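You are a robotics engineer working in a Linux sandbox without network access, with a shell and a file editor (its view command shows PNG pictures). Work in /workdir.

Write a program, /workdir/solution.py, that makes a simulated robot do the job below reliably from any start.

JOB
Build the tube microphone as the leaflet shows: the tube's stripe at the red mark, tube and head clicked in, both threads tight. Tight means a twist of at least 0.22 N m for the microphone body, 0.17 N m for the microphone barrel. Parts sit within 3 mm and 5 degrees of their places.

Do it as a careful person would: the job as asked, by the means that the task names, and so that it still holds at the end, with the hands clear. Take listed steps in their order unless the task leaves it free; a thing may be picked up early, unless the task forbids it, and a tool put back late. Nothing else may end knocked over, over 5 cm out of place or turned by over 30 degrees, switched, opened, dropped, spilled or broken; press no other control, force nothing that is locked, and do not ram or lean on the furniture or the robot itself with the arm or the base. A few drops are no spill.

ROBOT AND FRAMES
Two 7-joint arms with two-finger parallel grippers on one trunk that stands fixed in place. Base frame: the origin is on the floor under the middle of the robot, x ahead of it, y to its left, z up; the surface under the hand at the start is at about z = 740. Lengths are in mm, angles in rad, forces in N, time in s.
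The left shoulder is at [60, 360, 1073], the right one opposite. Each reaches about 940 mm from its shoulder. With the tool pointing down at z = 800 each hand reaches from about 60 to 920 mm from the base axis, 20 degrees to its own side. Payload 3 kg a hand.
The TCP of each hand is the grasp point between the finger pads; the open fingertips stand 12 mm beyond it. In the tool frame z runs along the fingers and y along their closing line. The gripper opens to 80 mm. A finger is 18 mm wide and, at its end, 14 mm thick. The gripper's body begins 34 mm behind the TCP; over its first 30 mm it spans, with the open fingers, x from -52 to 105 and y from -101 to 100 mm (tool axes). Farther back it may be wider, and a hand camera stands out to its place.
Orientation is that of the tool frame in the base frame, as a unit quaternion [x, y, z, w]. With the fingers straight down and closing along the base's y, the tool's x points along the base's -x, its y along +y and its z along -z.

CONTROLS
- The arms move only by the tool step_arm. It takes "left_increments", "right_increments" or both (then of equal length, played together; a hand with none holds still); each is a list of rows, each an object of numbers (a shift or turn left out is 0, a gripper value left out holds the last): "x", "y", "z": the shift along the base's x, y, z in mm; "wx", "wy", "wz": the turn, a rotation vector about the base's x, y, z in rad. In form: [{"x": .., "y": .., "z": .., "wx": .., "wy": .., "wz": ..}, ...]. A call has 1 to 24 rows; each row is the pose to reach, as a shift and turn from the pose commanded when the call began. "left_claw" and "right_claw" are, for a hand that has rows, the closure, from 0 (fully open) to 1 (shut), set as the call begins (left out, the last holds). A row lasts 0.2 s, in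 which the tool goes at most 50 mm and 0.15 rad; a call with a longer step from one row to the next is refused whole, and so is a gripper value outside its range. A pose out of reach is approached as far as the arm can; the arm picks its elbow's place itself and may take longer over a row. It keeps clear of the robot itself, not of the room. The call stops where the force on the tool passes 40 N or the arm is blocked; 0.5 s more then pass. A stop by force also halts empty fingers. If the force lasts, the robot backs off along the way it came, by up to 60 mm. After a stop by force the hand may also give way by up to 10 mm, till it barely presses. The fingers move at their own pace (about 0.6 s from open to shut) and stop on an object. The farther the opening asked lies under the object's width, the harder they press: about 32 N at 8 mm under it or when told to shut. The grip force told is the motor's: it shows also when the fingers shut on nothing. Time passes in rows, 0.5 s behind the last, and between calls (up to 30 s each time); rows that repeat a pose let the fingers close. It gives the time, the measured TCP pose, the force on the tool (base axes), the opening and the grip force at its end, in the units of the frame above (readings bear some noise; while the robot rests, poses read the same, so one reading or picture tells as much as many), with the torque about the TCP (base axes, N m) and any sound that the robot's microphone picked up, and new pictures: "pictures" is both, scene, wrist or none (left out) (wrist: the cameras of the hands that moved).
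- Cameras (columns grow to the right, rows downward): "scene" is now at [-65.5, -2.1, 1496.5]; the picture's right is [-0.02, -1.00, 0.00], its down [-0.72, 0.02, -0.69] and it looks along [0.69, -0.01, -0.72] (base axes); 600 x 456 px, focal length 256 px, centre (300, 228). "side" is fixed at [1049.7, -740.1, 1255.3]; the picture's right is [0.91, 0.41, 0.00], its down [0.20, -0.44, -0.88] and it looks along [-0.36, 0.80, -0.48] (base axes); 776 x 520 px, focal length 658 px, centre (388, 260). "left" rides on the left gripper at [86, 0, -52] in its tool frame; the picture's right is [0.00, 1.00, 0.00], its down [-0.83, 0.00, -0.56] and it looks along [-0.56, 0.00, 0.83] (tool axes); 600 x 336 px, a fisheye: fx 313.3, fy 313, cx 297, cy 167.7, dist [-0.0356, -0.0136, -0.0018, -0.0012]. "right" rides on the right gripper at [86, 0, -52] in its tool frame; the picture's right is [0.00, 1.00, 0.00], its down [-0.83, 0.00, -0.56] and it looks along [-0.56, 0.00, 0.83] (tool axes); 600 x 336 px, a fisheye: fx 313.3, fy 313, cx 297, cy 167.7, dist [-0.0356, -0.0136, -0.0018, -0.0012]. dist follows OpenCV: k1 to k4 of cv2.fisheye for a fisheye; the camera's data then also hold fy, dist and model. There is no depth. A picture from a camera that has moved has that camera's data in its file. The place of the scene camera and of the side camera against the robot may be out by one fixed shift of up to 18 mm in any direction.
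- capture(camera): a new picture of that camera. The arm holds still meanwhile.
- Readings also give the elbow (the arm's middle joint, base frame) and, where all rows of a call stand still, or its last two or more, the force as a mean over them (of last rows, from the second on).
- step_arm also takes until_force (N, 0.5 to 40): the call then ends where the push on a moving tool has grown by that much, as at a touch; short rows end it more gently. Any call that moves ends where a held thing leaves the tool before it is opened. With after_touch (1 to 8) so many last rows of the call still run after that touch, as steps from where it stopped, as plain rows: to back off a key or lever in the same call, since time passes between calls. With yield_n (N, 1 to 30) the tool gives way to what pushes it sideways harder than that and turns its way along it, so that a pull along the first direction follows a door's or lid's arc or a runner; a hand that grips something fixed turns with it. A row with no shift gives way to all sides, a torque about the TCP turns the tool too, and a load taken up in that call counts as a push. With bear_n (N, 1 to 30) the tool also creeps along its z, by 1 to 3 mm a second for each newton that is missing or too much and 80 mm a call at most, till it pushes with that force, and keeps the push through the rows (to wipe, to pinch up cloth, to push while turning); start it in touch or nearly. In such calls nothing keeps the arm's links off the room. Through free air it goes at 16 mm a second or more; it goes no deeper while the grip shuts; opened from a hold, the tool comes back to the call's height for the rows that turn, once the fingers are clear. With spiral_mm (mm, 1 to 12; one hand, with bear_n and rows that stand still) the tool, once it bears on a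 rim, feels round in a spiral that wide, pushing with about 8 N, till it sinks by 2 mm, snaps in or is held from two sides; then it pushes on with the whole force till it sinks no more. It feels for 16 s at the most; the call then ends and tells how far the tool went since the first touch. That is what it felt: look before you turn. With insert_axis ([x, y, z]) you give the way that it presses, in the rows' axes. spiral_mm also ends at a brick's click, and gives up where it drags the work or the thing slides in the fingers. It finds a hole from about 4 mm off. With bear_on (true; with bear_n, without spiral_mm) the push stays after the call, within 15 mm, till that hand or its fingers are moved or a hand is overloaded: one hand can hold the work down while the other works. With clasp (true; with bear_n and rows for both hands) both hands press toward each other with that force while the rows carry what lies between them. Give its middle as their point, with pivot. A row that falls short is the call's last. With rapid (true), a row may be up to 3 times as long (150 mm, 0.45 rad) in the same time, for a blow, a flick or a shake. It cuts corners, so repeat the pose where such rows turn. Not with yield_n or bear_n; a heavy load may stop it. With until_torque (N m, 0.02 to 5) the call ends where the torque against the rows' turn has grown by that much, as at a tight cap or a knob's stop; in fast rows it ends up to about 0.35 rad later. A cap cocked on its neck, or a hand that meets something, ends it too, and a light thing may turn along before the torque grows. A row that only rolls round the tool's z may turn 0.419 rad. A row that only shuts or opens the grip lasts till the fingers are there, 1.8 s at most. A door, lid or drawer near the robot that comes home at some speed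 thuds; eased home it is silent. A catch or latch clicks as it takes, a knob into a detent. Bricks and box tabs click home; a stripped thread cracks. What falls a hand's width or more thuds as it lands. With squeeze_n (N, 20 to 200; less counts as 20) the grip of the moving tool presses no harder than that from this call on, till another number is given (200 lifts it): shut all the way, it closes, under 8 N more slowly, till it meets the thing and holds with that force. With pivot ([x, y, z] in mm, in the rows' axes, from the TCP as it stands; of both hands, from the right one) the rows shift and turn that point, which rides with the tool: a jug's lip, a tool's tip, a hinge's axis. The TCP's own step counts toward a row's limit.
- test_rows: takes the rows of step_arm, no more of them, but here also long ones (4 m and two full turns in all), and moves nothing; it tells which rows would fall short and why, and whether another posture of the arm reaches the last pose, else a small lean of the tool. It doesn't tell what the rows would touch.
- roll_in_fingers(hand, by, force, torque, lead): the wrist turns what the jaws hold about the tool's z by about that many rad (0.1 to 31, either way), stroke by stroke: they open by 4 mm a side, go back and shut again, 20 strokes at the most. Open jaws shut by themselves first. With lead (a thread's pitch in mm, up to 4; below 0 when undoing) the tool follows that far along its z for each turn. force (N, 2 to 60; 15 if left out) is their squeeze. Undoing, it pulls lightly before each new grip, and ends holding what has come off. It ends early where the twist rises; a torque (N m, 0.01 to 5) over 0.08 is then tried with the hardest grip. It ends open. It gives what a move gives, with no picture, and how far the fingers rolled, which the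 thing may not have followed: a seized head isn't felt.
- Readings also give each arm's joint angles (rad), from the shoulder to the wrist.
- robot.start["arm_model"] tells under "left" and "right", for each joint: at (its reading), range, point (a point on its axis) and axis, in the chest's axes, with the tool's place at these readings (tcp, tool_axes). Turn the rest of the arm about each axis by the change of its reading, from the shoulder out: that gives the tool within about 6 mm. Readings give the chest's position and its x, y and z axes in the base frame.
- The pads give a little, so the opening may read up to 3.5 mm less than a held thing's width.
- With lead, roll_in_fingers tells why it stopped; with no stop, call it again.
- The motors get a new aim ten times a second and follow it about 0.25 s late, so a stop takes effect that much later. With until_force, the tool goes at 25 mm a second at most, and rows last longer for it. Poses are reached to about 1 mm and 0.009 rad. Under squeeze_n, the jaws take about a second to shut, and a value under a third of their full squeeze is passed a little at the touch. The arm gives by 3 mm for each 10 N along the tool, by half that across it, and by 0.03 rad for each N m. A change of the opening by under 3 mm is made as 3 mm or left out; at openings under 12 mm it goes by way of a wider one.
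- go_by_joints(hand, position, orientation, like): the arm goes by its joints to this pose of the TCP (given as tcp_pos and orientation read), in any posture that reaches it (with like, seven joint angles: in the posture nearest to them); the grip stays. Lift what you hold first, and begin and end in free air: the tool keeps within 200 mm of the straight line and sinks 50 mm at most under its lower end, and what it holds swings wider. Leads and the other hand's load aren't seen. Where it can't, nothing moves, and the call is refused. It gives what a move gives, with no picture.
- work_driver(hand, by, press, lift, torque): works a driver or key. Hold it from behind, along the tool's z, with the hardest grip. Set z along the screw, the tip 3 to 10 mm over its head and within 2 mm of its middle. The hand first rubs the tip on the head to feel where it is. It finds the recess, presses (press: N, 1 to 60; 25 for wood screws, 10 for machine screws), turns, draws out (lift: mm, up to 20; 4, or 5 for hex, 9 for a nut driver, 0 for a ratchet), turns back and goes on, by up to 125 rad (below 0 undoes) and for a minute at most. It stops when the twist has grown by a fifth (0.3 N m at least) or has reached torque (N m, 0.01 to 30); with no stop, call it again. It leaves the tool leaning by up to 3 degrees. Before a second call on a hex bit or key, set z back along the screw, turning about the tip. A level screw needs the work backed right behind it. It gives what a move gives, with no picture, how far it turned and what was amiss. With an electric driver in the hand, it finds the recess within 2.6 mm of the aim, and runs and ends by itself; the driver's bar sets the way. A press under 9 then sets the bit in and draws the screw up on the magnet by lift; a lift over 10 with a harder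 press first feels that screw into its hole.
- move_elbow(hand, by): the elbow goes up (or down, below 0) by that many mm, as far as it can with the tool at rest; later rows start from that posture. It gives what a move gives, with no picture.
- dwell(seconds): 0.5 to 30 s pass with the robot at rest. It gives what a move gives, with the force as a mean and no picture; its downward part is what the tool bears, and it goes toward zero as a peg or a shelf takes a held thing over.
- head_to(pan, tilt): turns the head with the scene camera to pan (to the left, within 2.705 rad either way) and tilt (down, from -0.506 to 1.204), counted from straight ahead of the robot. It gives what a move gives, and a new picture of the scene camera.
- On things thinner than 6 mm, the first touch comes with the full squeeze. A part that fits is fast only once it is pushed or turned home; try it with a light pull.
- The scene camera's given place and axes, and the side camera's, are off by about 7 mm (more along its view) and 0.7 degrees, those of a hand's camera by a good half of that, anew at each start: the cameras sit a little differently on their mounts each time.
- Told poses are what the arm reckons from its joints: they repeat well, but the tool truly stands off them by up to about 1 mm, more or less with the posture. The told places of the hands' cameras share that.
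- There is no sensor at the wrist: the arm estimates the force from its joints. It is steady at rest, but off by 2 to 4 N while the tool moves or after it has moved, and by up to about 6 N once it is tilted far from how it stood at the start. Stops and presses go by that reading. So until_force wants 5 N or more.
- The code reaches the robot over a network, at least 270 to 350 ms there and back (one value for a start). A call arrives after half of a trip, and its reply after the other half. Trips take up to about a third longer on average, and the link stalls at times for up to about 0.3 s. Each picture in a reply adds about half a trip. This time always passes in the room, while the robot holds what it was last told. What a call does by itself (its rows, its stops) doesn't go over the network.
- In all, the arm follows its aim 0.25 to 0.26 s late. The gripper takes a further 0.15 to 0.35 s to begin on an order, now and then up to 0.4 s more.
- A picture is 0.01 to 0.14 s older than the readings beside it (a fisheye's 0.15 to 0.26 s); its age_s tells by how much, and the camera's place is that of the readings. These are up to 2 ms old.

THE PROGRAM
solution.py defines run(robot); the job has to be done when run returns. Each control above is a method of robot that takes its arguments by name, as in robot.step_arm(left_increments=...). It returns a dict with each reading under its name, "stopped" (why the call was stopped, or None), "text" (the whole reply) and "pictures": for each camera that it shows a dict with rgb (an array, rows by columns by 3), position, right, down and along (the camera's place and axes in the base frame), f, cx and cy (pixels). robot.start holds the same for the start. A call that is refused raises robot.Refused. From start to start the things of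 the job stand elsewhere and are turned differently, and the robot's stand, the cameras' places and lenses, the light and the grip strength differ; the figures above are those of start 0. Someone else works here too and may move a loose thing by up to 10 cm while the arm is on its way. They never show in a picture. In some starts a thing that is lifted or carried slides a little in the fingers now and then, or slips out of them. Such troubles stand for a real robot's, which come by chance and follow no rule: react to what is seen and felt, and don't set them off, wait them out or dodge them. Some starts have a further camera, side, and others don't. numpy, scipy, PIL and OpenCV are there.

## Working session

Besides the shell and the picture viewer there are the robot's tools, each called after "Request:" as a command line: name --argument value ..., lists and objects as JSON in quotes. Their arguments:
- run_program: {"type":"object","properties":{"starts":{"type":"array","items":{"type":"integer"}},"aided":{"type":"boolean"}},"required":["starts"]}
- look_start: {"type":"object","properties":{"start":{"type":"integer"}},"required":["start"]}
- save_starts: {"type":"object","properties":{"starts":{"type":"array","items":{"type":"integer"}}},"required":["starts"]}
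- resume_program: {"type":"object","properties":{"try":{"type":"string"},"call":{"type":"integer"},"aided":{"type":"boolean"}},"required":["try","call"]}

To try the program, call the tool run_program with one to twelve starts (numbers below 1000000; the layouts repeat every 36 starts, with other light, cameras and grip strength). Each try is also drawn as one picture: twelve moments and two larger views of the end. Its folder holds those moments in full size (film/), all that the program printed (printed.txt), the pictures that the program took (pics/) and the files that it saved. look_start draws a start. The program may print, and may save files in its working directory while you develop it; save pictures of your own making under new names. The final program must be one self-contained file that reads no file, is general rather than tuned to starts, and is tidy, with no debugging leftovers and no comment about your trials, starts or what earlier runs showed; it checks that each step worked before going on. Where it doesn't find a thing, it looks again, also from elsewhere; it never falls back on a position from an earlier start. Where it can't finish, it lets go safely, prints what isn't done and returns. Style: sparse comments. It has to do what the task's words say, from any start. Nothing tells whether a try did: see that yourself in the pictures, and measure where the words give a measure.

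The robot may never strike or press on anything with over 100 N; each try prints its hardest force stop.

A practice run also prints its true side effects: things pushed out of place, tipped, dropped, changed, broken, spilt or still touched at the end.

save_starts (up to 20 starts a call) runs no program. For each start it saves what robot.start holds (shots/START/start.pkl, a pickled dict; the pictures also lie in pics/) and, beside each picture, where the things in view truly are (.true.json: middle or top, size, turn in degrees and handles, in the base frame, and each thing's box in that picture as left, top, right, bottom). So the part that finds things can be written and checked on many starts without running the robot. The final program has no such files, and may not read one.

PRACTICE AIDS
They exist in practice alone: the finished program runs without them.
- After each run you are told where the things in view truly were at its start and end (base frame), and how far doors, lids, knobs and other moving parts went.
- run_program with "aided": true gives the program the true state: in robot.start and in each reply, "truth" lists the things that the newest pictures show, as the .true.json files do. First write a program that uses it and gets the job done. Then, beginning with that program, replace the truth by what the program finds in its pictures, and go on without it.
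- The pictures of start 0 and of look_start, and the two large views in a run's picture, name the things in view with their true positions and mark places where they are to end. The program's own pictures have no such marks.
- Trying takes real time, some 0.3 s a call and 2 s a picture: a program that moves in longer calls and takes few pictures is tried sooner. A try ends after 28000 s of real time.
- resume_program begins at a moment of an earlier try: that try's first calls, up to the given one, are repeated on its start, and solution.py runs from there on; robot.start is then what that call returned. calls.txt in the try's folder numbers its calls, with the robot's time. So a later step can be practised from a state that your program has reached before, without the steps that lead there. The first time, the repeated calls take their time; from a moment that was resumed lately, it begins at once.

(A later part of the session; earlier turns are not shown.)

```bash
cd /workdir/dev; cat a_head.py b_solids.py c_fit.py
```

```text
"""Builds the tube microphone. Lengths are in mm, angles in rad, poses are 4x4 matrices."""
import re
from collections import namedtuple
from functools import cached_property

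import cv2
import numpy as np
from scipy.spatial.transform import Rotation

TABLE = 740.0
HANDS = ("left", "right")
OTHER = {"left": "right", "right": "left"}
X, Y, Z = np.eye(3)


class Trouble(Exception):
    """A step did not work."""


class Refusal(Trouble):
    """The robot did not accept a call."""


class FootMoved(Trouble):
    """The foot is not where it was last seen."""


SETBACKS = (Trouble, LookupError, ValueError)  # the last two come of pictures that show nothing to fit to


def second(pair):
    return pair[1]


# ---------------------------------------------------------------- geometry

def unit(v):
    return v / np.linalg.norm(v, axis=-1, keepdims=True)


def turn(vector):
    return Rotation.from_rotvec(np.array(vector, float)).as_matrix()


def rotvec(matrix):
    return Rotation.from_matrix(matrix).as_rotvec()


def pose(place=(0, 0, 0), axes=np.eye(3)):
    T = np.eye(4)
    T[:3, :3], T[:3, 3] = axes, place
    return T


def shift(x=0.0, y=0.0, z=0.0):
    return pose((x, y, z))


def spin(axis, angle):
    return pose(axes=turn(axis * angle))


def inv(T):
    return np.linalg.inv(T)


def put(T, points):
    return np.asarray(points, float) @ T[:3, :3].T + T[:3, 3]


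def moved(T, by):
    return shift(*by) @ T


def bearing(v):
    return np.arctan2(v[1], v[0])


def wrap(angle):
    return (angle + np.pi) % (2 * np.pi) - np.pi


def between(a, b):
    return np.arccos(np.clip(np.dot(unit(a), unit(b)), -1, 1))


def gap(A, B):
    return np.linalg.norm(A[:3, 3] - B[:3, 3])


def blend(A, B, share):
    return pose(A[:3, 3] + share * (B[:3, 3] - A[:3, 3]), turn(share * rotvec(B[:3, :3] @ A[:3, :3].T)) @ A[:3, :3])


def line(a, b, step):
    count = max(2, int(np.ceil(np.linalg.norm(np.subtract(b, a)) / step)) + 1)
    return np.linspace(a, b, count)


# ---------------------------------------------------------------- solids
# Each gives its distance to points, and its outline from an eye as points with tangents.

def join(pieces):
    pieces = list(pieces) or [(np.zeros((0, 3)), np.zeros((0, 3)))]
    return tuple(np.concatenate(column) for column in zip(*pieces))


def circle(radius, height, step):
    a = np.linspace(0, 2 * np.pi, max(8, int(2 * np.pi * radius / step)), endpoint=False)
    c, s = np.cos(a), np.sin(a)
    return np.c_[radius * c, radius * s, np.full(len(a), height)], np.c_[-s, c, 0 * a]


def stroke(a, b, step):
    ends = line(a, b, step)
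    points = (ends[1:] + ends[:-1]) / 2
    return points, np.tile(unit(ends[-1] - ends[0]), (len(points), 1))


class Cone:
    def __init__(self, low, high, radius, top=None, bore=0.0, rims=(0, 1), clear=False):
        self.low, self.high, self.bore, self.rims, self.clear = low, high, bore, rims, clear
        self.radii = (radius, radius if top is None else top)

    def distance(self, p):
        r, z = np.hypot(p[..., 0], p[..., 1]), p[..., 2]
        side = r - np.interp(z, (self.low, self.high), self.radii)
        if self.bore:
            side = np.maximum(side, self.bore - r)
        ends = np.maximum(self.low - z, z - self.high)
        return np.minimum(np.maximum(side, ends), 0) + np.hypot(np.maximum(side, 0), np.maximum(ends, 0))

    def outline(self, eye, step):
        heights = (self.low, self.high)
        pieces = [circle(r, heights[i], step) for i in self.rims for r in (self.radii[i], self.bore) if r]
        slope = (self.radii[1] - self.radii[0]) / (self.high - self.low)
        cosine = (self.radii[0] + slope * (eye[2] - self.low)) / max(np.hypot(*eye[:2]), 1e-6)
        if abs(cosine) < 1:
            for a in bearing(eye) + np.arccos(cosine) * np.array([-1, 1]):
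                ends = [(r * np.cos(a), r * np.sin(a), z) for r, z in zip(self.radii, heights)]
                pieces.append(stroke(*ends, step))
        return join(pieces)


class Ball:
    clear = False

    def __init__(self, height, radius):
        self.centre, self.radius = Z * height, radius

    def distance(self, p):
        return np.linalg.norm(p - self.centre, axis=-1) - self.radius

    def outline(self, eye, step):
        ray = eye - self.centre
        back = self.radius ** 2 / np.linalg.norm(ray)
        across = unit(np.cross(ray, (0.31, 0.77, 0.56)))
        axes = np.c_[across, np.cross(unit(ray), across), unit(ray)]
        points, tangents = circle(np.sqrt(max(self.radius ** 2 - back ** 2, 1)), back, step)
        return points @ axes.T + self.centre, tangents @ axes.T


class Dome(Ball):
    def outline(self, eye, step):
        points, tangents = super().outline(eye, step)
        upper = points[:, 2] > self.centre[2]
        return points[upper], tangents[upper]


class Box:
    clear = False

    def __init__(self, xs, ys, zs):
        self.ends = np.array([xs, ys, zs], float)

    def distance(self, p):
        out = np.maximum(self.ends[:, 0] - p, p - self.ends[:, 1])
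        return np.minimum(out.max(-1), 0) + np.linalg.norm(np.maximum(out, 0), axis=-1)

    def outline(self, eye, step):
        corner = lambda k: [self.ends[i, k >> i & 1] for i in range(3)]
        return join(stroke(corner(k), corner(k | 1 << i), step)
                    for k in range(8) for i in range(3) if not k >> i & 1)


class Placed:
    """A solid at a pose."""

    def __init__(self, T, solid):
        self.T, self.back, self.solid, self.clear = T, inv(T), solid, solid.clear

    def distance(self, p):
        return self.solid.distance(put(self.back, p))

    def outline(self, eye, step):
        points, tangents = self.solid.outline(put(self.back, eye), step)
        return put(self.T, points), tangents @ self.T[:3, :3].T


class Plain(Placed):
    """A solid at a pose that shows no edges to rely on."""

    def outline(self, eye, step):
        return join([])


class Drawing:
    """Lines and circles on a face."""
    clear = True

    def __init__(self, lines=(), circles=()):
        self.lines, self.circles = lines, circles

    def distance(self, p):
        return np.full(p.shape[:-1], np.inf)

    def outline(self, eye, step):
        pieces = [stroke(a, b, step) for corners in self.lines for a, b in zip(corners, corners[1:])]
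        for x, y, z, radius in self.circles:
            points, tangents = circle(radius, z, step)
            pieces.append((points + (x, y, 0), tangents))
        return join(pieces)


class Group:
    clear = False

    def __init__(self, *solids):
        self.solids = solids

    def distance(self, p):
        return np.min([s.distance(p) for s in self.solids], axis=0)

    def hides(self, p):
        return sum((s.distance(p) < -0.15 for s in self.solids if not s.clear), np.zeros(p.shape[:-1], bool))

    def outline(self, eye, step):
        return join(s.outline(eye, step) for s in self.solids)


def painted(colour, solid):
    solid.colour = colour
    return solid


def rectangle(xs, ys, z):
    return [(xs[i], ys[j], z) for i, j in ((0, 0), (1, 0), (1, 1), (0, 1), (0, 0))]


def seen(points, eye, things):
    """Which points no thing, given as (pose, shape), hides from the eye."""
    rays = eye - points
    reach = np.r_[np.geomspace(0.4, 8, 9), np.arange(11, 60, 3.5), np.arange(60, 260, 7)]
    reach = np.minimum(reach, np.linalg.norm(rays, axis=1, keepdims=True) - 20)
    probes = points[:, None] + unit(rays)[:, None] * reach[..., None]
    free = np.ones(len(points), bool)
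    for T, shape in things:
        free[free] = ~shape.hides(put(inv(T), probes[free])).any(1)
    return free


# ---------------------------------------------------------------- pictures

class View:
    """A picture with its camera. `mount` corrects the camera's told pose."""

    def __init__(self, picture, mount=np.eye(4)):
        self.picture, self.mount = picture, mount
        u, _, vt = np.linalg.svd(np.c_[picture["right"], picture["down"], picture["along"]])
        self.told = pose(picture["position"], u @ vt)
        self.size = picture["rgb"].shape[1::-1]
        self.logs = cv2.GaussianBlur(np.log(picture["rgb"].astype(np.float32) + 12), (0, 0), 0.7)
        self.blockers = []

    @property
    def T(self):
        return self.told @ self.mount

    @property
    def eye(self):
        return self.T[:3, 3]

    @cached_property
    def edges(self):
        """Strength of the edges across eight directions."""
        du, dv = (cv2.Sobel(cv2.GaussianBlur(self.logs, (0, 0), 0.7), -1, *order) / 8 for order in ((1, 0), (0, 1)))
        across = [contrast(du * np.float32(np.cos(a)) + dv * np.float32(np.sin(a))) for a in np.arange(8) * np.pi / 8]
        return np.array([cv2.GaussianBlur(np.sqrt(np.clip(c, 0.01, 0.12)), (0, 0), 0.9) for c in across])

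    def pixels(self, c):
        p = self.picture
        r = np.hypot(c[..., 0], c[..., 1]) + 1e-9
        a = np.minimum(np.arctan2(r, c[..., 2]), 1.4)
        k = p.get("dist", ())
        scale = (np.tan(a) if p.get("model") != "fisheye" else
                 a * (1 + a ** 2 * np.polyval(k[::-1], a ** 2))) / r
        return np.stack([p["f"] * scale * c[..., 0] + p["cx"],
                         p.get("fy", p["f"]) * scale * c[..., 1] + p["cy"]], -1)

    def project(self, points):
        return self.pixels(put(inv(self.T), points))

    def within(self, uv, margin=3):
        centre = np.array(self.size) / 2
        return (abs(uv - centre) < centre - margin).all(-1) & (np.linalg.norm(uv - centre, axis=-1) < 310 - margin)


def sample(image, uv):
    shape = uv.shape[:-1]
    flat = uv.reshape(-1, 2).astype(np.float32)
    grid = np.resize(flat, (len(flat) // 1024 + 1, 1024, 2))
    values = cv2.remap(image, grid, None, cv2.INTER_LINEAR)
    return values.reshape(grid.size // 2, -1)[:len(flat)].reshape(shape + image.shape[2:])


def contrast(change):
    """Strength of a step in log colour, with hue weighted over brightness."""
    grey = change.mean(-1, keepdims=True)
    return np.sqrt(grey[..., 0] ** 2 + 3 * ((change - grey) ** 2).sum(-1))


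def visible_outline(view, shape, T, others=()):
    """Points of the shape's outline in its own frame, and their normals in the picture."""
    step = max(1.2, 3.5 * gap(view.T, T) / view.picture["f"])
    points, tangents = shape.outline(put(inv(T), view.eye), step)
    world = put(T, points)
    uv = view.project(world)
    along = view.project(put(T, points + 0.1 * tangents)) - uv
    keep = view.within(uv, 6)
    keep[keep] = seen(world[keep], view.eye, [(T, shape), *others, *view.blockers])
    return points[keep], unit(along[keep] + 1e-12) @ [[0, 1], [-1, 0]]


def nearest_edges(view, uv, normals, reach):
    """Pixels of the best edge along each normal, with weights."""
    offsets = np.arange(-reach - 1, reach + 1.01, 0.5)
    across = uv[:, None] + normals[:, None] * offsets[:, None]
    sideways = (normals @ [[0, -1], [1, 0]])[:, None]
    profile = sum(sample(view.logs, across + k * sideways) for k in (-1.5, 0, 1.5)) / 3
    strength = contrast(profile[:, 2:] - profile[:, :-2])
    left, mid, right = strength[:, :-2], strength[:, 1:-1], strength[:, 2:]
    offsets = offsets[2:-2]
    merit = np.sqrt(mid) * (mid >= left) * (mid > right) * np.exp(-(offsets / reach) ** 2)
    pick = np.arange(len(uv)), merit.argmax(1)
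    bend = np.minimum(left[pick] + right[pick] - 2 * mid[pick], -1e-6)
    offset = offsets[pick[1]] + np.clip((left[pick] - right[pick]) / bend / 4, -0.25, 0.25)
    weight = np.clip((mid[pick] - 0.02) / 0.06, 0, 1) * (merit[pick] > 0)
    return uv + normals * offset[:, None], weight


def nudge(d):
    return pose(d[:3], turn(d[3:]))


def edge_terms(view, shape, T, frame, reach, others):
    """Edge misfits, their weights, and their slopes by a nudge of the thing (in `frame`) and of the camera."""
    points, normals = visible_outline(view, shape, T, others)
    if len(points) == 0:
        return np.zeros(0), np.zeros(0), np.zeros((0, 6)), np.zeros((0, 6))
    world = put(T, points)
    c = put(inv(view.T), world)
    uv = view.pixels(c)
    found, weight = nearest_edges(view, uv, normals, reach)
    misfit = ((found - uv) * normals).sum(1)
    slope = np.stack([((view.pixels(c + 0.01 * e) - uv) * normals).sum(1) / 0.01 for e in (X, Y, Z)], 1)
    local = slope @ view.T[:3, :3].T @ frame[:3, :3]
    weight = weight / (1 + (misfit / (0.3 * reach)) ** 2) ** 2
    return misfit, weight, np.c_[local, np.cross(put(inv(frame), world), local)], -np.c_[slope, np.cross(c, slope)]


def lock_on(shape, T, views, spread, frame, others):
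    """Of many nudges, drawn ever nearer to the best so far, the one that lays the outline most on edges."""
    outlines = []
    for view in views:
        points, normals = visible_outline(view, shape, T, others)
        uv = view.project(put(T, points))
        slopes = np.stack([view.project(put(frame @ nudge(0.01 * step) @ inv(frame) @ T, points)) - uv
                           for step in np.diag(spread)]) / 0.01
        outlines.append((view, uv, slopes, np.round(bearing(normals.T) * 8 / np.pi).astype(int) % 8))
    count = max(sum(len(uv) for _, uv, *_ in outlines), 1)
    random, best = np.random.default_rng(0), np.zeros((1, 6))
    for scale, keep in ((0.9, 30), (0.3, 12), (0.15, 5), (0.07, 2), (0.03, 1)):
        trials = np.vstack([best, random.choice(best, 700) + random.normal(0, scale, (700, 6))])
        scores = -0.001 * (trials ** 2).sum(1)
        for view, uv, slopes, directions in outlines:
            u, v = np.clip(uv + np.tensordot(trials, slopes, 1) + 0.5, 0, np.subtract(view.size, 1)).astype(int).T
            scores += view.edges[directions[:, None], v, u].sum(0) / count
        best = trials[np.argsort(-scores)[:keep]]
    return best[0]


def fit(shape, T, views, freedom, frame=None, others=()):
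    """Fits a pose to the edges. `freedom` gives the spread of three shifts and three turns in `frame`.

    Returns the pose and the share of the outline that lies on edges.
    """
    spread, frame = np.array(freedom, float), shift(*T[:3, 3]) if frame is None else frame
    local, total = inv(frame) @ T, lock_on(shape, T, views, spread, frame, others)
    frame = frame @ nudge(total * spread)
    for reach in (4, 3, 2, 2):
        misfit, weight, slopes, _ = join(edge_terms(v, shape, frame @ local, frame, reach, others) for v in views)
        if len(misfit) < 12:
            return T, 0.0
        J = slopes * spread
        trust = weight / (0.7 * reach) ** 2
        d = np.linalg.solve(J.T * trust @ J + np.eye(6), J.T @ (trust * misfit) - total)
        total, frame = total + d, frame @ nudge(d * spread)
    return frame @ local, np.mean((abs(misfit) < 1) * (weight > 0.1))


def calibrate(sightings, reaches=(8, 8, 6, 4, 3, 2, 2, 2)):
    """Fits one camera's mount together with things given as [shape, pose, freedom, views]."""
    views = [v for *_, group in sightings for v in group]
    spread = np.concatenate([[4, 4, 4, 0.008, 0.008, 0.008]] + [s[2] for s in sightings])
    total = np.zeros(len(spread))
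    for reach in reaches:
        H, g = np.eye(len(spread)), -total
        for k, (shape, T, _, group) in enumerate(sightings):
            misfit, weight, own, camera = join(edge_terms(v, shape, T, shift(*T[:3, 3]), reach, ()) for v in group)
            J = np.zeros((len(misfit), len(spread)))
            J[:, :6], J[:, 6 * k + 6:6 * k + 12] = camera, own
            J *= spread
            trust = weight / (0.7 * reach) ** 2
            H, g = H + J.T * trust @ J, g + J.T @ (trust * misfit)
        d = np.linalg.solve(H, g)
        total = total + d
        steps = (d * spread).reshape(-1, 6)
        mount = views[0].mount @ nudge(steps[0])
        for view in views:
            view.mount = mount
        for sighting, step in zip(sightings, steps[1:]):
            frame = shift(*sighting[1][:3, 3])
            sighting[1] = frame @ nudge(step) @ inv(frame) @ sighting[1]
    return mount
```

```bash
cd /workdir/dev; cat d_parts.py e_find.py
```

```text
# ---------------------------------------------------------------- the parts
# Each has z along its axis as built.

STUD, SLOT = shift(-30.2, 0, 19), shift(52.5, 0, 38)
BOARD = shift(y=-96) @ spin(X, -np.pi / 6)
PIN_HOLES = [(8.75 * np.cos(a), 8.75 * np.sin(a), 48, 1.5) for a in (np.arange(8) + 0.5) * np.pi / 4]
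SHAPES = {
    "foot": Group(painted("black", Box((-85.3, 85.3), (-55, 55), (0, 16.3))),
                  painted("black", Plain(np.eye(4), Box((-80, 80), (-50, 50), (0, 19)))),
                  painted("steel", Placed(STUD, Cone(0, 25, 5, rims=(1,)))),
                  painted("steel", Placed(SLOT, Box((-9, 9), (-13, 13), (-19, 0)))),
                  Placed(SLOT, Drawing([rectangle((-3, 3), (-7.2, 7.2), 0)]))),
    "washer": Group(painted("black", Cone(0, 14, 21.5)), Drawing(circles=[(0, 0, 14, 5.5)])),
    "body": Group(painted("white", Plain(np.eye(4), Cone(0, 6, 25))), Cone(0, 26.6, 26.3),
                  painted("brass", Cone(26.6, 32.3, 22.4, rims=(0,))), painted("white", Cone(32.3, 48, 19.8)),
                  Drawing([rectangle((11.4, 20), (-1.4, 1.4), 48)], [*PIN_HOLES, (0, 0, 0, 5)])),
    "tube": Group(Cone(-14, 0, 3.6, rims=(0,)), painted("brown", Cone(0, 16, 16.4)),
                  Cone(16, 44, 13.4, rims=(), clear=True), painted("steel", Plain(np.eye(4), Cone(16, 46, 10))),
                  Plain(np.eye(4), Ball(44, 14)), Dome(46, 10.9)),
    "ring": Group(painted("red", Cone(0, 12, 19.5, bore=13.5))),
    "barrel": Group(Cone(0, 4, 26.2, bore=22.5), painted("white", Cone(4, 82, 26.2, rims=(1,))),
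                    Cone(82, 86, 26.2, rims=(1,)), painted("white", Cone(86, 94.5, 26.2, 23.5, rims=())),
                    Cone(94.5, 99, 23.5, 13, rims=()), Cone(99, 104, 12.1), Drawing(circles=[(0, 0, 104, 6.3)])),
    "head": Group(painted("steel", Ball(0, 24.6)), Cone(-5.2, 5.2, 25), painted("steel", Cone(-36.4, -21, 11.6)),
                  painted("brass", Cone(-46.4, -36.4, 5.9, rims=(0,)))),
    "shield": Group(painted("black", Placed(shift(z=180) @ spin(Y, np.pi / 2),
                                            Group(Cone(-4.9, 4.9, 40, bore=35), Cone(-1, 1, 35, rims=())))),
                    painted("black", Box((-6.3, 6.3), (-6.3, 6.3), (85, 123))), Cone(19.5, 140, 3.6, rims=()),
                    Box((-9, 9), (-11.2, 11.2), (18, 19.5)), Plain(np.eye(4), Box((-2, 2), (-6, 6), (0, 18)))),
    "rack": Group(painted("wood", Box((-85, 85), (-25, 25), (0, 20))),
                  painted("steel", Box((-71, -53), (-11.2, 11.2), (20, 21.5))),
                  Drawing(circles=[(0, 0, 20, 6), (62, 0, 20, 9.5)])),
    "leaflet": Group(painted("white", Placed(BOARD, Box((-210, 210), (0, 4), (0, 304)))),
                     Plain(shift(y=97) @ spin(X, 0.155), Box((-210, 210), (-8, 0), (0, 266)))),
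}
EXTENT = {"foot": 105, "washer": 26, "body": 56, "tube": 62, "ring": 24, "barrel": 110, "head": 52, "shield": 225,
          "rack": 92, "leaflet": 340}
ROUND = ("washer", "body", "tube", "ring", "barrel", "head")
MIDDLE = {"tube": 8, "barrel": 48, "body": 24, "shield": 170}
SLACK = {"leaflet": 10, "shield": 12}


def lying(height, degrees):
    return shift(z=height) @ spin(Y, np.radians(degrees))


UPRIGHT = np.eye(4)
# The ways a thing can rest on the table, the usual one first.
RESTS = {"leaflet": [UPRIGHT], "rack": [UPRIGHT], "foot": [UPRIGHT], "ring": [UPRIGHT], "barrel": [lying(26, 90), UPRIGHT],
         "body": [UPRIGHT, lying(26, 90), lying(48, 180)], "tube": [lying(18, 96)], "head": [lying(25, tilt) for tilt in (90, 66, 125, 160)],
         "washer": [UPRIGHT], "shield": [lying(9, 91) @ shift(z=-170) @ shift(x=3)]}


def bulk(name):
    """Small balls that line a part."""
    span = np.arange(-220, 221, 10)
    points = np.stack(np.meshgrid(span, span, span + 5), -1).reshape(-1, 3)
    points = points[abs(SHAPES[name].distance(points) + 3) < 5]
    return np.c_[points, np.full(len(points), 5)]


BULK = {name: bulk(name) for name in (*ROUND, "foot", "shield")}


# ---------------------------------------------------------------- finding things by their colours

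# Middle and spread of brightness, redness and blueness, as logarithms against the lit mat.
COLOURS = {
    "mat": ((-0.2, 0.0, 0.02), (0.6, 0.07, 0.08)),
    "black": ((-0.7, 0.22, 0.06), (0.45, 0.08, 0.09)),
    "steel": ((-0.1, 0.2, 0.14), (0.75, 0.11, 0.12)),
    "white": ((0.35, 0.24, 0.2), (0.45, 0.09, 0.13)),
    "brass": ((-0.2, 0.33, -0.25), (0.6, 0.14, 0.2)),
    "brown": ((-0.5, 0.47, -0.02), (0.5, 0.15, 0.1)),
    "red": ((-0.4, 1.0, -0.02), (0.7, 0.33, 0.2)),
    "wood": ((0.1, 0.38, -0.07), (0.45, 0.09, 0.09)),
}
TONES = np.array([[1 / 3, 1, 0.073], [1 / 3, -1, -0.927], [1 / 3, 0, 1.073]], np.float32)
CELL = 4.0


def mat_colour(views):
    logs = np.concatenate([view.logs.reshape(-1, 3) for view in views])
    green = logs @ (-1, 2, -1)
    return np.median(logs[green > np.percentile(green, 70)], axis=0)


def likeness(view, colour):
    middle, spread = np.array(COLOURS[colour], np.float32)
    misfit = ((((view.logs - view.cast) @ TONES - middle) / spread) ** 2).sum(-1)
    return 1 / (1 + (misfit / 2.2) ** 2)


def light_at(view, place):
    """The mat's colour in the light around this place."""
    tones = (sample(view.logs, view.project(circle(45, TABLE, 2)[0] + (*place[:2], 0))) - view.cast) @ TONES
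    green = np.linalg.norm(tones[:, 1:], axis=1) < 0.12
    return view.cast + (min(np.median(tones[green, 0]) + 0.2, 0) if green.sum() > 10 else 0)


def uncovered(view, things):
    """A picture that is 1 where neither the things nor the hand are seen."""
    mask = view.within(np.indices(view.size).T).astype(np.float32).copy()
    for T, shape in [*things, *view.blockers]:
        for solid in shape.solids:
            points = put(inv(view.T) @ T, solid.outline(put(inv(T), view.eye), 6)[0])
            points = points[points[:, 2] > 5]
            if len(points) > 2:
                cv2.fillConvexPoly(mask, cv2.convexHull(view.pixels(points).round().astype(np.int32)), 0)
    return mask


def stencil(name, rest):
    """Points by colour on the top of a resting thing, and on the mat around it."""
    step = EXTENT[name] / 22
    span = np.arange(-26, 27) * step
    ys = span[span < -20] if name == "leaflet" else span  # the leaflet hides what is behind it
    grid = np.stack(np.meshgrid(span, ys, np.arange(rest[2, 3] + EXTENT[name], 0, -step / 2), indexing="ij"), -1)
    distances = np.array([solid.distance(put(inv(rest), grid)) for solid in SHAPES[name].solids])
    inside = distances.min(0) < step / 4
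    covered = inside.any(2).astype(np.uint8)
    i, j = np.nonzero(covered)
    k = inside.argmax(2)[i, j]
    colours = np.array([getattr(solid, "colour", "") for solid in SHAPES[name].solids])[distances[:, i, j, k].argmin(0)]
    marks = {colour: grid[i, j, k][colours == colour] for colour in sorted(set(colours) - {""})}
    away = cv2.distanceTransform(1 - covered, cv2.DIST_L2, 5) * step
    marks["mat"] = grid[:, :, -1][abs(away - 6 - step) <= step / 2]
    random = np.random.default_rng(0)
    return {colour: random.permutation(points)[:40] for colour, points in marks.items()}


class Search:
    """Looks for one thing in some views, leaving out what the others cover."""

    def __init__(self, name, views, others):
        self.name, self.views, self.others = name, views, others
        self.masks, self.pictures = [uncovered(view, others) for view in views], {}

    def presence(self, colour, points):
        if colour not in self.pictures:
            self.pictures[colour] = [np.dstack([likeness(view, colour) * mask, mask])
                                     for view, mask in zip(self.views, self.masks)]
        total = sum(sample(picture, view.project(points)) for view, picture in zip(self.views, self.pictures[colour]))
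        return (total[..., 0] + (0.12 if colour == "mat" else 0.01)) / (total[..., 1] + 0.2)

    def match(self, T):
        """How well the colours agree with the thing resting at this pose."""
        base = shift(*T[:2, 3], TABLE)
        marks = {colour: put(base, points) for colour, points in stencil(self.name, inv(base) @ T).items()}
        if len(self.views) == 1:
            marks = {colour: points[seen(points + 2 * Z, self.views[0].eye, [(T, SHAPES[self.name])])]
                     for colour, points in marks.items()}
        shares = [self.presence(colour, points).mean() for colour, points in marks.items() if len(points)]
        return np.prod(shares) ** (1 / len(shares))

    def guesses(self, rest, low, high):
        margin = int(1.25 * EXTENT[self.name] / CELL) + 1
        xs, ys = (np.arange(a - margin * CELL, b + margin * CELL, CELL) for a, b in zip(low, high))
        ground = np.stack(np.meshgrid(xs, ys, [TABLE], indexing="ij"), -1)[:, :, 0]
        nx, ny, storey = len(xs) - 2 * margin, len(ys) - 2 * margin, max(6, EXTENT[self.name] / 14)
        headings = np.linspace(0, 2 * np.pi, 1 if self.name in ROUND and abs(rest[2, 2]) > 0.99 else 48, endpoint=False)
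        marks, scores = stencil(self.name, rest), np.ones((len(headings), nx, ny), np.float32)
        for colour, points in marks.items():
            levels = np.round(points[:, 2] / storey)
            layers = {level: self.presence(colour, ground + level * storey * Z) for level in set(levels)}
            for score, heading in zip(scores, headings):
                cells = np.round(put(spin(Z, heading), points)[:, :2] / CELL).astype(int).clip(-margin, margin) + margin
                score *= sum(layers[level][i:i + nx, j:j + ny] for (i, j), level in zip(cells, levels)) / len(points)
        for _ in range(4):
            k, i, j = np.unravel_index(scores.argmax(), scores.shape)
            place = shift(xs[i + margin], ys[j + margin], TABLE)
            yield scores[k, i, j] ** (1 / len(marks)), place @ spin(Z, headings[k]) @ rest
            scores[abs(wrap(headings - headings[k])) < 0.7, max(i - 7, 0):i + 8, max(j - 7, 0):j + 8] = 0

    def pivot(self, T):
        return pose(put(T, MIDDLE.get(self.name, 0) * Z), turn(Z * bearing(T[:, 2])))

    def settle(self, T):
        """The pose near T that fits the edges, and its quality."""
        rise, tilt = (0.01, 1e-4) if abs(T[2, 2]) > 0.99 else (0.7, 0.25 if self.name == "head" else 0.01)
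        T, share = fit(SHAPES[self.name], T, self.views, (4, 4, rise, 1e-4, tilt, 0.15), self.pivot(T), self.others)
        match = self.match(T) * (self.name != "head" or T[2, 2] < 0.5)  # else its stem would be in the table
        return T, np.sqrt(match * share * (share if len(self.views) == 1 else match))  # close up, edges tell more

    def best(self, low=(280, -680), high=(1020, 680)):
        guesses = sorted((guess for rest in RESTS[self.name] for guess in self.guesses(rest, low, high)),
                         key=lambda guess: -guess[0])
        results = [self.settle(T) for score, T in guesses[:6] if score > 0.75 * guesses[0][0]]
        for count in (12, 2):
            T = max(results, key=second)[0]
            swings = np.linspace(0, 2 * np.pi, count if abs(T[2, 2]) < 0.99 else 1, endpoint=False)
            results += [self.settle(self.pivot(T) @ spin(Z, swing) @ inv(self.pivot(T)) @ T) for swing in swings]
        return max(results, key=second)


# ---------------------------------------------------------------- the cameras' mounts

def pads(opening):
    corners = np.array([(9, 2, 9), (9, 9.4, 9.1), (9, 9.5, -5.2), (-9, 8.9, -5.7), (-9, 0.5, -5.7), (-9, 0.5, 0.8)])
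    corners[:, 1] += opening / 2
    return Group(Drawing([corners, corners * (1, -1, 1)]))


def rough_mount(views):
    """The shift of a hand's camera that lays the outline of the dark finger pads on the pictures."""
    points, tangents = pads(views[0].opening).outline(None, 1.5)
    shifts = np.stack(np.meshgrid(*[np.arange(-12, 12.1, 0.75)] * 3), -1).reshape(-1, 1, 3)
    ahead, along = (views[0].pixels(put(inv(CAMERA), p)) for p in (points, points + 0.1 * tangents))
    inward = unit(along - ahead) @ [[0, 1], [-1, 0]] * np.sign(points[:, 1:2])
    uv = views[0].pixels(put(inv(CAMERA), points) - shifts)
    grey = np.mean([view.logs.mean(-1) for view in views], axis=0)
    steps = sample(grey, uv - 2 * inward) - sample(grey, uv + 2 * inward)
    return pose(shifts[np.clip(steps, -0.3, 0.6).mean(1).argmax(), 0])


def find_mount(views, things=()):
    """Sets the mount of a hand's camera from its open pads, and from upright things given as (pose, shape)."""
    bare = [View(view.picture, rough_mount(views) if not things else view.mount) for view in views[:2]]
    sightings = [[pads(view.opening), view.tool, [0.01] * 3 + [1e-4] * 3, [same]] for view, same in zip(views, bare)]
    sightings += [[shape, T, (5, 5, 0.01, 1e-4, 1e-4, 0.1), views] for T, shape in things]
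    mount = calibrate(sightings, (5, 4, 3, 2, 2))
    for view in views:
        view.mount = mount
    return mount
```

```bash
cd /workdir/dev; cat f_arm.py g_rig.py h_scout.py
```

```text
# ---------------------------------------------------------------- the arms

LINKS = np.array([(0, 0, 0), (0, 0, 0), (0, 0, 316), (82.5, 0, 0), (-82.5, 0, 384), (0, 0, 0), (-88, 0, 107)])
CAMERA = pose((86.3, 0, -51.3), turn(Y * -0.597) @ turn(Z * np.pi / 2))
DOWN = spin(Y, np.pi)
STRETCH = 0.55  # the elbow is straight a little under this angle

# Balls (link, x, y, z, radius) that cover the right arm with room to spare; the left one is its mirror image.
ARM_BALLS = np.array([
    (2, 0, 0, -150, 80), (2, 30, 0, -50, 85), (3, 0, 35, 0, 78), (3, 0, -35, 0, 78), (3, -82, 0, 85, 78),
    (4, 0, 0, -230, 74), (4, 0, 45, -170, 68), (4, 0, 80, -115, 55), (4, 0, 80, -60, 58), (4, 0, 75, 0, 68),
    (5, 0, 0, 0, 64), (5, -44, 0, 0, 60), (5, -88, 0, -45, 56), (5, -88, 0, 0, 56), (5, -88, 0, 45, 55),
    (6, 0, 0, -28, 54), (6, 0, 62, -26, 40), (6, 0, -62, -26, 40)])


def lattice(xs, ys, zs, radius):
    return np.array([(x, y, z, radius) for x in xs for y in ys for z in zs], float)


PALM_BALLS = np.vstack([
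    lattice((-20, 0, 20), np.linspace(-94, 94, 11), (-42,), 9),
    lattice((-14, 14), np.linspace(-86, 86, 7), (-64, -88), 19),
    lattice((-47,), (-13, 13), (-41, -67), 6),
    lattice((80, 96), (-9, 9), (-52, -72), 10), lattice((55,), (0,), (-80,), 12)])
OUTER_BALLS = np.vstack([lattice((0,), np.linspace(-80, 80, 5), (-66,), 32), [(88, 0, -64, 24), (-32, 0, -56, 22)]])
FINGER = np.vstack([lattice((-6, 6), (3, 11), (9, -3), 3), lattice((-4, 4), (14,), (-15,), 7),
                    lattice((-4, 4), (19,), (-27,), 8)])


def hand_balls(opening):
    finger = FINGER + (0, opening / 2, 0, 0)
    return np.vstack([PALM_BALLS, finger, finger * (1, -1, 1, 1)])


def hand_solid(opening):
    half = opening / 2
    fingers = [Box((-11, 11), sorted((s * (half - 1), s * (half + thick))), zs)
               for s in (-1, 1) for thick, zs in ((16, (-12, 14)), (28, (-36, -10)))]
    return Group(Box((-30, 30), (-102, 102), (-100, -34)), *fingers)


class Arm:
    """Kinematics, for many postures at once."""

    def __init__(self, name, start):
        model = start["arm_model"][name]
        self.name, self.side = name, 1 if name == "left" else -1
        self.shoulder = np.add(start["chest position"], model["point"][0])
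        self.low, self.high = np.array(model["range"]).T
        self.low[3], self.middle = STRETCH, (self.low[6] + self.high[6]) / 2
        self.axes = np.array([-self.side * Z, Y] * 3 + [-self.side * Z])

    def frames(self, Q):
        """The frames of the seven links and of the tool."""
        Q = np.reshape(Q, (-1, 7))
        steps = np.tile(np.eye(4), (len(Q), 8, 1, 1))
        steps[:, :7, :3, :3] = turn((Q[..., None] * self.axes).reshape(-1, 3)).reshape(-1, 7, 3, 3)
        steps[:, :, :3, 3] = np.vstack([self.shoulder, LINKS[1:], 100 * Z])
        for k in range(1, 8):
            steps[:, k] = steps[:, k - 1] @ steps[:, k]
        return steps

    def tool(self, q):
        return self.frames(q)[0, 7]

    def solve(self, goals, Q, rounds):
        """Moves the postures to the goals by least joint motion, as the robot does. Also tells which got there."""
        Q = np.array(Q, float).reshape(-1, 7)
        goals = np.broadcast_to(goals, (len(Q), 4, 4))
        todo = np.arange(len(Q))
        for _ in range(rounds + 1):
            F = self.frames(Q[todo])
            tip = F[:, 7, :3, 3]
            error = np.c_[(goals[todo, :3, 3] - tip) / 300, rotvec(goals[todo, :3, :3] @ F[:, 7, :3, :3].mT)]
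            off = np.linalg.norm(error, axis=1) > 1e-3
            todo, F, tip, error = todo[off], F[off], tip[off], error[off]
            if not len(todo):
                break
            axes = np.einsum("nkij,kj->nki", F[:, :7, :3, :3], self.axes)
            JT = np.concatenate([np.cross(axes, tip[:, None] - F[:, :7, :3, 3]) / 300, axes], 2)
            step = (JT @ np.linalg.solve(JT.mT @ JT + 3e-4 * np.eye(6), error[..., None]))[..., 0]
            Q[todo] += step / np.maximum(1, abs(step).max(1, keepdims=True) / 0.5)
            Q[:, :6] = np.clip(Q[:, :6], self.low[:6], self.high[:6])
        reached = np.ones(len(Q), bool)
        reached[todo] = False
        return Q, reached

    def postures(self, goals):
        """Postures with the elbow up, out and in that reach the goals, and the goal that each reaches."""
        swings = np.array([0.0, 0.6, 1.1, 1.5, -0.5, -0.9])
        offset = goals[:, :3, 3] - 207 * goals[:, :3, 2] - self.shoulder
        near = np.flatnonzero(np.linalg.norm(offset, axis=1) < 810)
        index, swing = np.repeat(near, len(swings)), np.tile(swings, len(near))
        if not len(index):
            return np.zeros((0, 7)), index
        Q = np.tile([0, 0.4, 0, 2.0, 0, 0.9, 0], (len(index), 1))
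        Q[:, 0] = -self.side * bearing(offset[index].T) - 0.75 * swing
        Q[:, 1:6] += np.c_[0.6 * swing ** 2, swing, 0 * swing, -swing, 0.3 * swing ** 2]
        twist = self.frames(Q)[:, 7, :3, :3].mT @ goals[index, :3, :3]
        Q[:, 6] = -self.side * np.arctan2(twist[:, 1, 0] - twist[:, 0, 1], twist[:, 0, 0] + twist[:, 1, 1])
        Q, reached = self.solve(goals[index], Q, 20)
        Q[:, 6] = self.middle + wrap(Q[:, 6] - self.middle)
        return Q[reached], index[reached]

    def ease(self, Q):
        return np.minimum(Q - self.low, self.high - Q).min(-1)

    def balls(self, Q, in_hand):
        """Centres and radii of the arm's balls, followed by the ones given in the tool frame."""
        F = self.frames(Q)
        link = F[:, ARM_BALLS[:, 0].astype(int)]
        local = ARM_BALLS[:, 1:4] * (1, -self.side, 1)
        arm = np.einsum("nkij,kj->nki", link[..., :3, :3], local) + link[..., :3, 3]
        hand = in_hand[:, :3] @ F[:, 7, :3, :3].mT + F[:, 7, None, :3, 3]
        return np.concatenate([arm, hand], 1), np.r_[ARM_BALLS[:, 4], in_hand[:, 3]]


# ---------------------------------------------------------------- planning and moving

TRUNK = Box((-300, 150), (-460, 460), (0, 1150))
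SELF = (ARM_BALLS[:, 0] == 4) & (ARM_BALLS[:, 3] < -50)
LET_SLIP = "left the tool"  # a move also ends with these words when the part has only stirred in the fingers


class Rig:
    """The robot with what it knows of the table."""

    def __init__(self, robot):
        self.robot, self.reading = robot, dict(robot.start)
        self.arms = {hand: Arm(hand, robot.start) for hand in HANDS}
        self.mounts = {hand: np.eye(4) for hand in HANDS}
        self.bias = {hand: np.zeros(3) for hand in HANDS}
        self.at = {hand: self.told(hand) for hand in HANDS}
        self.casts = dict.fromkeys(HANDS)
        self.things, self.built, self.fences = {}, ["foot"], []
        self.held = {}  # hand: (part, its pose in the tool frame)
        self.widths, self.snapped = {}, False
        self.caution = 1.0  # share of the usual berth that the tall things get
        self.random, self.whim = np.random.default_rng(0), 0.0  # whim makes a second try differ from the first

    def call(self, control, **arguments):
        try:
            reply = getattr(self.robot, control)(**arguments)
        except self.robot.Refused as refusal:
            raise Refusal(f"{control} was refused: {refusal}") from None
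        self.reading.update(reply)
        sounds = re.findall("snap|pop", " ".join(re.findall("heard:.*", reply["text"])))
        self.snapped = sounds[-1] == "snap" if sounds else self.snapped
        return reply

    def told(self, hand):
        axes = Rotation.from_quat(self.reading[f"{hand}_orientation"]).as_matrix()
        return pose(self.reading[f"{hand}_tcp_pos"] + self.bias[hand], axes)

    def joints(self, hand):
        return np.array(self.reading[f"{hand}_joint angles"])

    def opening(self, hand):
        return self.reading[f"{hand}_grip_width"]

    def look(self, hand):
        view = View(self.call("capture", camera=hand)["pictures"][hand], self.mounts[hand])
        self.at[hand] = view.tool = view.told @ inv(CAMERA)
        self.bias[hand] = view.tool[:3, 3] - self.reading[f"{hand}_tcp_pos"]
        view.hand, view.opening, view.cast = hand, self.opening(hand), self.casts[hand]
        view.blockers = [(view.tool, hand_solid(view.opening))]
        return view

    def clearance(self, hand, Q, opening, load=None, floor=TABLE, skip=(), partner=None):
        """Least distance of the arm, the hand and its load from everything else, for each posture."""
        in_hand = hand_balls(opening)
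        n, palm, fingers = np.cumsum([len(ARM_BALLS), len(PALM_BALLS), 2 * len(FINGER)])
        if load:
            name, grip = load
            in_hand = np.vstack([in_hand, np.c_[put(grip, BULK[name][:, :3]), BULK[name][:, 3]]])
        centres, radii = self.arms[hand].balls(Q, in_hand)
        radii[n:palm] += 2
        room = centres[..., 2] - radii - floor
        room[:, palm:] += 1
        room[:, fingers:] += 10

        other, things = OTHER[hand], dict(self.things)
        if other in self.held and other not in skip:
            things[self.held[other][0]] = self.at[other] @ self.held[other][1]
        for name, T in things.items():
            if name not in skip:
                near = np.linalg.norm(centres - T[:3, 3], axis=-1) - radii < EXTENT[name] + 30
                found = SHAPES[name].distance(put(inv(T), centres[near])) - self.caution * SLACK.get(name, 0)
                room[near] = np.minimum(room[near], found - np.broadcast_to(radii, near.shape)[near])
        for box in self.fences:
            room = np.minimum(room, box.distance(centres) - radii)

        if other not in skip:
            others, sizes = self.arms[other].balls(self.joints(other) if partner is None else partner, OUTER_BALLS)
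            for centre, size in zip(others[0], sizes):
                if (abs(centre - centres[:, :n]).max(-1) < 330).any():
                    room = np.minimum(room, np.linalg.norm(centres - centre, axis=-1) - radii - size)
        room[:, 9:] = np.minimum(room[:, 9:], TRUNK.distance(centres[:, 9:]) - radii[9:])
        for k in np.flatnonzero(SELF):
            own = np.linalg.norm(centres[:, n:] - centres[:, k, None], axis=-1) - radii[n:] - radii[k]
            room[:, n:] = np.minimum(room[:, n:], own)
        return room.min(1)

    def plan(self, hand, paths, opening, load=None, from_here=False, **options):
        """Rates straight-line paths of the tool, and gives the best posture to begin each in."""
        arm, paths = self.arms[hand], np.array(paths)
        first, index = arm.postures(paths[:, 0])
        if from_here:
            first, index = np.tile(self.joints(hand), (len(paths), 1)), np.arange(len(paths))
        Q, ease, room = first, np.full(len(first), 0.4), np.full(len(first), 20.0)
        for k in range(paths.shape[1]):
            if len(Q):
                Q, reached = arm.solve(paths[index, k], Q, 8)
                ease = np.minimum(ease, arm.ease(Q))
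                keep = reached & (ease > 0.06)
                if keep.any():
                    room[keep] = np.minimum(room[keep], self.clearance(hand, Q[keep], opening, load, **options))
                keep &= room > 0
                first, index, Q, ease, room = (a[keep] for a in (first, index, Q, ease, room))
        merit = (np.sqrt(ease / 0.4) + np.sqrt(room / 20) - 0.1 * abs(first[:, 4])
                 - 0.03 * abs(first - self.joints(hand)).max(1) + self.random.uniform(0, self.whim, len(first)))
        scores, postures = np.full(len(paths), -np.inf), np.zeros((len(paths), 7))
        order = np.argsort(merit)
        scores[index[order]], postures[index[order]] = merit[order], first[order]
        return scores, postures

    def lifts(self, hand, q, room):
        """Postures higher and higher over q, that keep off things and off the end of the arm's reach."""
        arm, chain = self.arms[hand], [q]
        ways = np.vstack([(0, 0, 50), circle(20, 45, 15)[0], circle(45, 35, 35)[0]])
        while len(chain) < 10 and arm.tool(chain[-1])[2, 3] < 1130:
            Q, reached = arm.solve(np.array([moved(arm.tool(chain[-1]), way) for way in ways]), [chain[-1]] * len(ways), 10)
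            least = np.min([room(Q + share * (chain[-1] - Q)) for share in (0, 0.25, 0.5, 0.75)], axis=0)
            good = reached & (arm.ease(Q) > 0.03) & (least > min(room(chain[-1])[0] - 2, 3))
            if not good.any():
                break
            chain.append(Q[np.argmax(np.where(good, np.minimum(room(Q), 22) + 0.2 * ways[:, 2], -np.inf))])
        return chain

    def route(self, hand, goal):
        """Postures that lead to the goal clear of everything, as low as may be."""
        arm = self.arms[hand]
        room = lambda Q: self.clearance(hand, Q, self.opening(hand), self.held.get(hand), TABLE + 30)
        free = lambda a, b: room(line(a, b, 0.03)).min() > min(room([a, b]).min() - 2, 15)
        ups, downs = (self.lifts(hand, end, room) for end in (self.joints(hand), goal))
        pairs = sorted(np.ndindex(len(ups), len(downs)), key=lambda pair: sum(pair) + max(pair))
        stops = next((ups[:i + 1] + downs[j::-1] for i, j in pairs
                      if room([ups[i], downs[j]]).min() > 8 and free(ups[i], downs[j])), None)
        for _ in range(200 if stops is None else 0):
            via = np.clip((ups[-1] + downs[-1]) / 2 + self.random.normal(0, 0.5, 7), arm.low + 0.1, arm.high - 0.1)
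            if room(via)[0] > 20 and free(ups[-1], via) and free(via, downs[-1]):
                stops = [*ups, via, *downs[::-1]]
                break
        if stops is None:
            raise Trouble(f"there is no clear way for the {hand} arm")
        for k in range(len(stops) - 2, 0, -1):
            if between(*np.diff([arm.tool(q)[:3, 3] for q in stops[k - 1:k + 2]], axis=0) + 1e-6) < 0.1 and free(*stops[k - 1:k + 2:2]):
                del stops[k]
        return stops[1:]

    def slack(self, hand):
        return self.reading[f"{hand}_finger_force"] < 0.5

    def check_grip(self, hand):
        if hand in self.held and (self.slack(hand) or self.opening(hand) < self.widths[hand] - 4):
            raise Trouble(f"the {self.held.pop(hand)[0]} has slipped out of the fingers")

    def hop(self, hand, q, splits=2):
        T = self.arms[hand].tool(q)
        try:
            stopped = self.call("go_by_joints", hand=hand, position=T[:3, 3].tolist(), like=q.tolist(),
                                orientation=Rotation.from_matrix(T[:3, :3]).as_quat().tolist())["stopped"]
        except Refusal:
            if not splits:
                return self.glide(hand, T)
            self.hop(hand, (self.joints(hand) + q) / 2, splits - 1)
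            return self.hop(hand, q, splits - 1)
        self.at[hand] = self.told(hand)
        self.check_grip(hand)
        if splits and LET_SLIP in str(stopped):
            self.hop(hand, q, splits - 1)
        elif stopped:
            raise Trouble(stopped)

    def swing(self, hand, goal):
        """Moves the joints evenly to a posture."""
        hops = int(np.ceil((abs(goal - self.joints(hand)) / ([0.9] * 6 + [2.5]) - 0.01).max()))
        for q in np.linspace(self.joints(hand), goal, hops + 1)[1:]:
            self.hop(hand, q)

    def travel(self, hand, goal):
        for stop in self.route(hand, goal):
            self.swing(hand, stop)

    def go(self, hand, paths, costs=0.0, **options):
        """Travels to the beginning of the best of these paths, and tells which it is."""
        scores, postures = self.plan(hand, paths, self.opening(hand), self.held.get(hand), **options)
        best = np.argmax(scores - costs)
        if scores[best] == -np.inf:
            raise Trouble(f"the {hand} arm can't get there")
        self.travel(hand, postures[best])
        return best

    def step(self, hand, goal, speed=120, rest=0, **options):
        """One straight move of the tool. Tells why it was stopped, if it was."""
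        for _ in range(3):
            here = self.at[hand]
            way = np.r_[goal[:3, 3] - here[:3, 3], rotvec(goal[:3, :3] @ here[:3, :3].T)]
            count = max(np.linalg.norm(way[:3]) / (0.2 * speed), np.linalg.norm(way[3:]) / 0.12, 1)
            count = min(int(np.ceil(count)), 24 - rest)
            rows = [dict(zip(("x", "y", "z", "wx", "wy", "wz"), (way * min(1, (k + 1) / count)).tolist()))
                    for k in range(count + rest)]
            stopped = self.call("step_arm", **{f"{hand}_increments": rows}, **options)["stopped"]
            self.at[hand] = self.told(hand) if stopped or "bear_n" in options else goal
            self.check_grip(hand)
            if LET_SLIP not in str(stopped):
                break
        return stopped

    def glide(self, hand, goal, speed=120):
        """Moves the tool in a straight line through free air."""
        for _ in range(3):
            stopped = self.step(hand, goal, speed)
            if stopped:
                raise Trouble(stopped)
            if gap(self.told(hand), goal) < 3:
                return
            self.at[hand] = self.told(hand)
        raise Trouble(f"the {hand} arm fell short")

    def jaws(self, hand, opening, squeeze=200):
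        if abs(self.opening(hand) - opening) > 1:
            claw = {f"{hand}_claw": float(np.clip(1 - opening / 80, 0, 1))}
            self.step(hand, self.at[hand], rest=2, squeeze_n=squeeze, **claw)

    def park(self, hand):
        side = self.arms[hand].side
        spot = shift(400, 520 * side, 1130)
        if gap(self.at[hand], spot) > 20:
            self.go(hand, [[spot @ spin(Z, side * yaw) @ DOWN] for yaw in (0.4, -1.2, -2.4)])


# ---------------------------------------------------------------- keeping track of the things

STATIONS = (((430, 340), (430, 40), (730, 40), (730, 340)), ((580, 480), (380, 190), (590, 190), (800, 190)))
YAWS = np.linspace(0, 2 * np.pi, 24, endpoint=False)
LOOSE = ("ring", "barrel", "body", "tube", "head", "washer")
RACKED = shift(-62, 0, 2)
STANDING = (4, 4, 0.1, 0.003, 0.003, 0.02)


def grasp(height, yaw=0.0, lean=0.0):
    """A tool pose in a part's frame. It leans about the closing line; -pi/2 puts the camera by the lower end."""
    return spin(Z, yaw) @ shift(z=height) @ DOWN @ spin(Y, lean)


def backed(T, *distances):
    return [T @ shift(z=-distance) for distance in distances]


def aim(eye, target, right):
    """The tool pose that puts the hand's camera at the eye, looking at the target."""
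    z = unit(np.subtract(target, eye))
    x = unit(right - z * (right @ z))
    return pose(eye, np.c_[x, np.cross(z, x), z]) @ inv(CAMERA)


def rolled_like(T, model):
    """The pose turned about its own z to lie nearest to the model."""
    twist = T[:3, :3].T @ model[:3, :3]
    return T @ spin(Z, np.arctan2(twist[1, 0] - twist[0, 1], twist[0, 0] + twist[1, 1]))


class Scout(Rig):
    def known(self, *but):
        return [(T, SHAPES[name]) for name, T in self.things.items() if name not in but]

    def room(self, points, *but):
        """Distance of the points from the nearest thing."""
        return np.min([shape.distance(put(inv(T), points)) for T, shape in self.known(*but)], axis=0)

    def note(self, name, T, quality, doubt):
        if quality > doubt:
            self.things[name] = T
        return quality > doubt

    def empty_hands(self):
        return [hand for hand in HANDS if hand not in self.held]

    def overview(self, stations):
        """Pictures of the whole table from both hands, taken high above it."""
        views = []
        for hand in self.empty_hands():
            self.park(OTHER[hand])
            for x, y in stations:
                eye = np.array([x, y * self.arms[hand].side, 1160.0])
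                near = x < 600
                self.go(hand, [[aim(eye, (x + 90 if near else x - 10, 0.94 * eye[1], TABLE), Y if near else -Y)]])
                views.append(self.look(hand))
            if self.casts[hand] is None:
                own = views[-len(stations):]
                self.casts[hand], self.mounts[hand] = mat_colour(own), find_mount(own)
                for view in own:
                    view.cast = self.casts[hand]
        return views

    def find(self, names):
        """Finds these things anew, from more places if need be. Gives the pictures."""
        views, last = [], {name: self.things[name] for name in names if name in self.things and name != "shield"}
        for stations, doubt in zip(STATIONS, (0.3, 0.2)):
            views += self.overview(stations)
            self.things = {name: T for name, T in self.things.items() if name not in names}
            for name in last:
                self.note(name, *Search(name, views, self.known()).settle(last[name]), 0.4)
            for name in names:
                if name == "shield" and "rack" in self.things:
                    self.note(name, *fit(SHAPES[name], self.things["rack"] @ RACKED, views, STANDING), 0.35)
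                if name not in self.things:
                    self.note(name, *Search(name, views, self.known()).best(), doubt)
            if all(name in self.things for name in names):
                break
        return views

    def study_tube(self):
        """From afar its glass hardly shows, nor so which way it lies."""
        if "tube" in self.things:
            self.spot("tube", self.peer(put(self.things["tube"], 15 * Z), distance=110))

    def survey(self):
        for hand in HANDS:
            self.jaws(hand, 80)
            self.glide(hand, moved(self.at[hand], max(1110 - self.at[hand][2, 3], 0) * Z))
        views = self.find(("leaflet", "rack", "shield", "foot", *LOOSE))
        for name in ("leaflet", "rack", "foot"):
            if name not in self.things:
                raise Trouble(f"the {name} isn't to be seen")
        upright = [(T, SHAPES[name]) for name, T in self.things.items()
                   if name in ("foot", "rack", "ring", "body", "washer") and T[2, 2] > 0.99]
        for hand in HANDS:
            self.mounts[hand] = find_mount([view for view in views if view.hand == hand], upright)
        self.fence_off(Search("foot", views, self.known()))
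        self.study_tube()

    def fence_off(self, search):
        """Keeps the arms out of what lies beyond the sides of the mat."""
        for side in (-1, 1):
            ys = side * np.arange(380, 800, 10)
            ground = np.stack(np.meshgrid(np.arange(450, 900, 15), ys, [TABLE], indexing="ij"), -1)[:, :, 0]
            beyond = ys[np.median(search.presence("mat", ground), axis=0) < 0.2]
            if len(beyond):
                self.fences.append(Box((200, 1300), sorted((beyond[0] + 10 * side, 1500 * side)), (0, 1010)))

    def peer(self, point, distance=90):
        """A close picture of a point, from the hand that gets there best."""
        slants = [(yaw, lean) for yaw in YAWS[::2] for lean in (0, -0.3, 0.3, -0.6)]
        paths = [backed(shift(*point) @ grasp(0, *slant), distance) for slant in slants]
        costs = np.abs(slants)[:, 1]
        hand = max(self.empty_hands(), key=lambda hand: (self.plan(hand, paths, 80, skip=(OTHER[hand],))[0] - costs).max())
        self.park(OTHER[hand])
        self.go(hand, paths, costs)
        return self.look(hand)

    def sight_work(self, view, others=(), pivot=STUD, doubt=0.35):
        """Moves the foot, and what is built on it, to where the picture shows them."""
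        foot, others = self.things["foot"], [*others, *self.known(*self.built)]
        work = Group(*[Placed(inv(foot) @ self.things[name], solid) for name in self.built for solid in SHAPES[name].solids])
        frame = shift(*foot[:2, 3], TABLE) @ spin(Z, bearing(foot[:, 0])) @ pivot
        settle = lambda yaw, *freedom: fit(work, frame @ spin(Z, yaw) @ inv(pivot), [view], freedom, frame, others)
        T, share = settle(0, 3, 3, 0.3, 1e-4, 1e-4, 0.02)
        if share < 0.55:
            other = max((settle(yaw, 5, 5, 0.3, 1e-4, 1e-4, 0.12) for yaw in YAWS), key=second)
            T, share = other if other[1] > max(share + 0.1, 0.55) else (T, share)
        if share < doubt:
            raise FootMoved("the foot isn't where it was")
        for name in self.built:
            self.things[name] = T @ inv(foot) @ self.things[name]

    def spot(self, name, view):
        """Looks for a part on the table near its last place. Tells whether it is there."""
        last = self.things[name]
        view.cast = light_at(view, last[:3, 3])
        search = Search(name, [view], self.known(name))
        T, quality = search.settle(last)
        for radius, doubt in ((40, 0.45), (130, 0.3)):
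            if quality < doubt:
                other = search.best(last[:2, 3] - radius, last[:2, 3] + radius)
                T, quality = other if other[1] > quality + 0.1 else (T, quality)
        return self.note(name, T, quality, 0.25)
```

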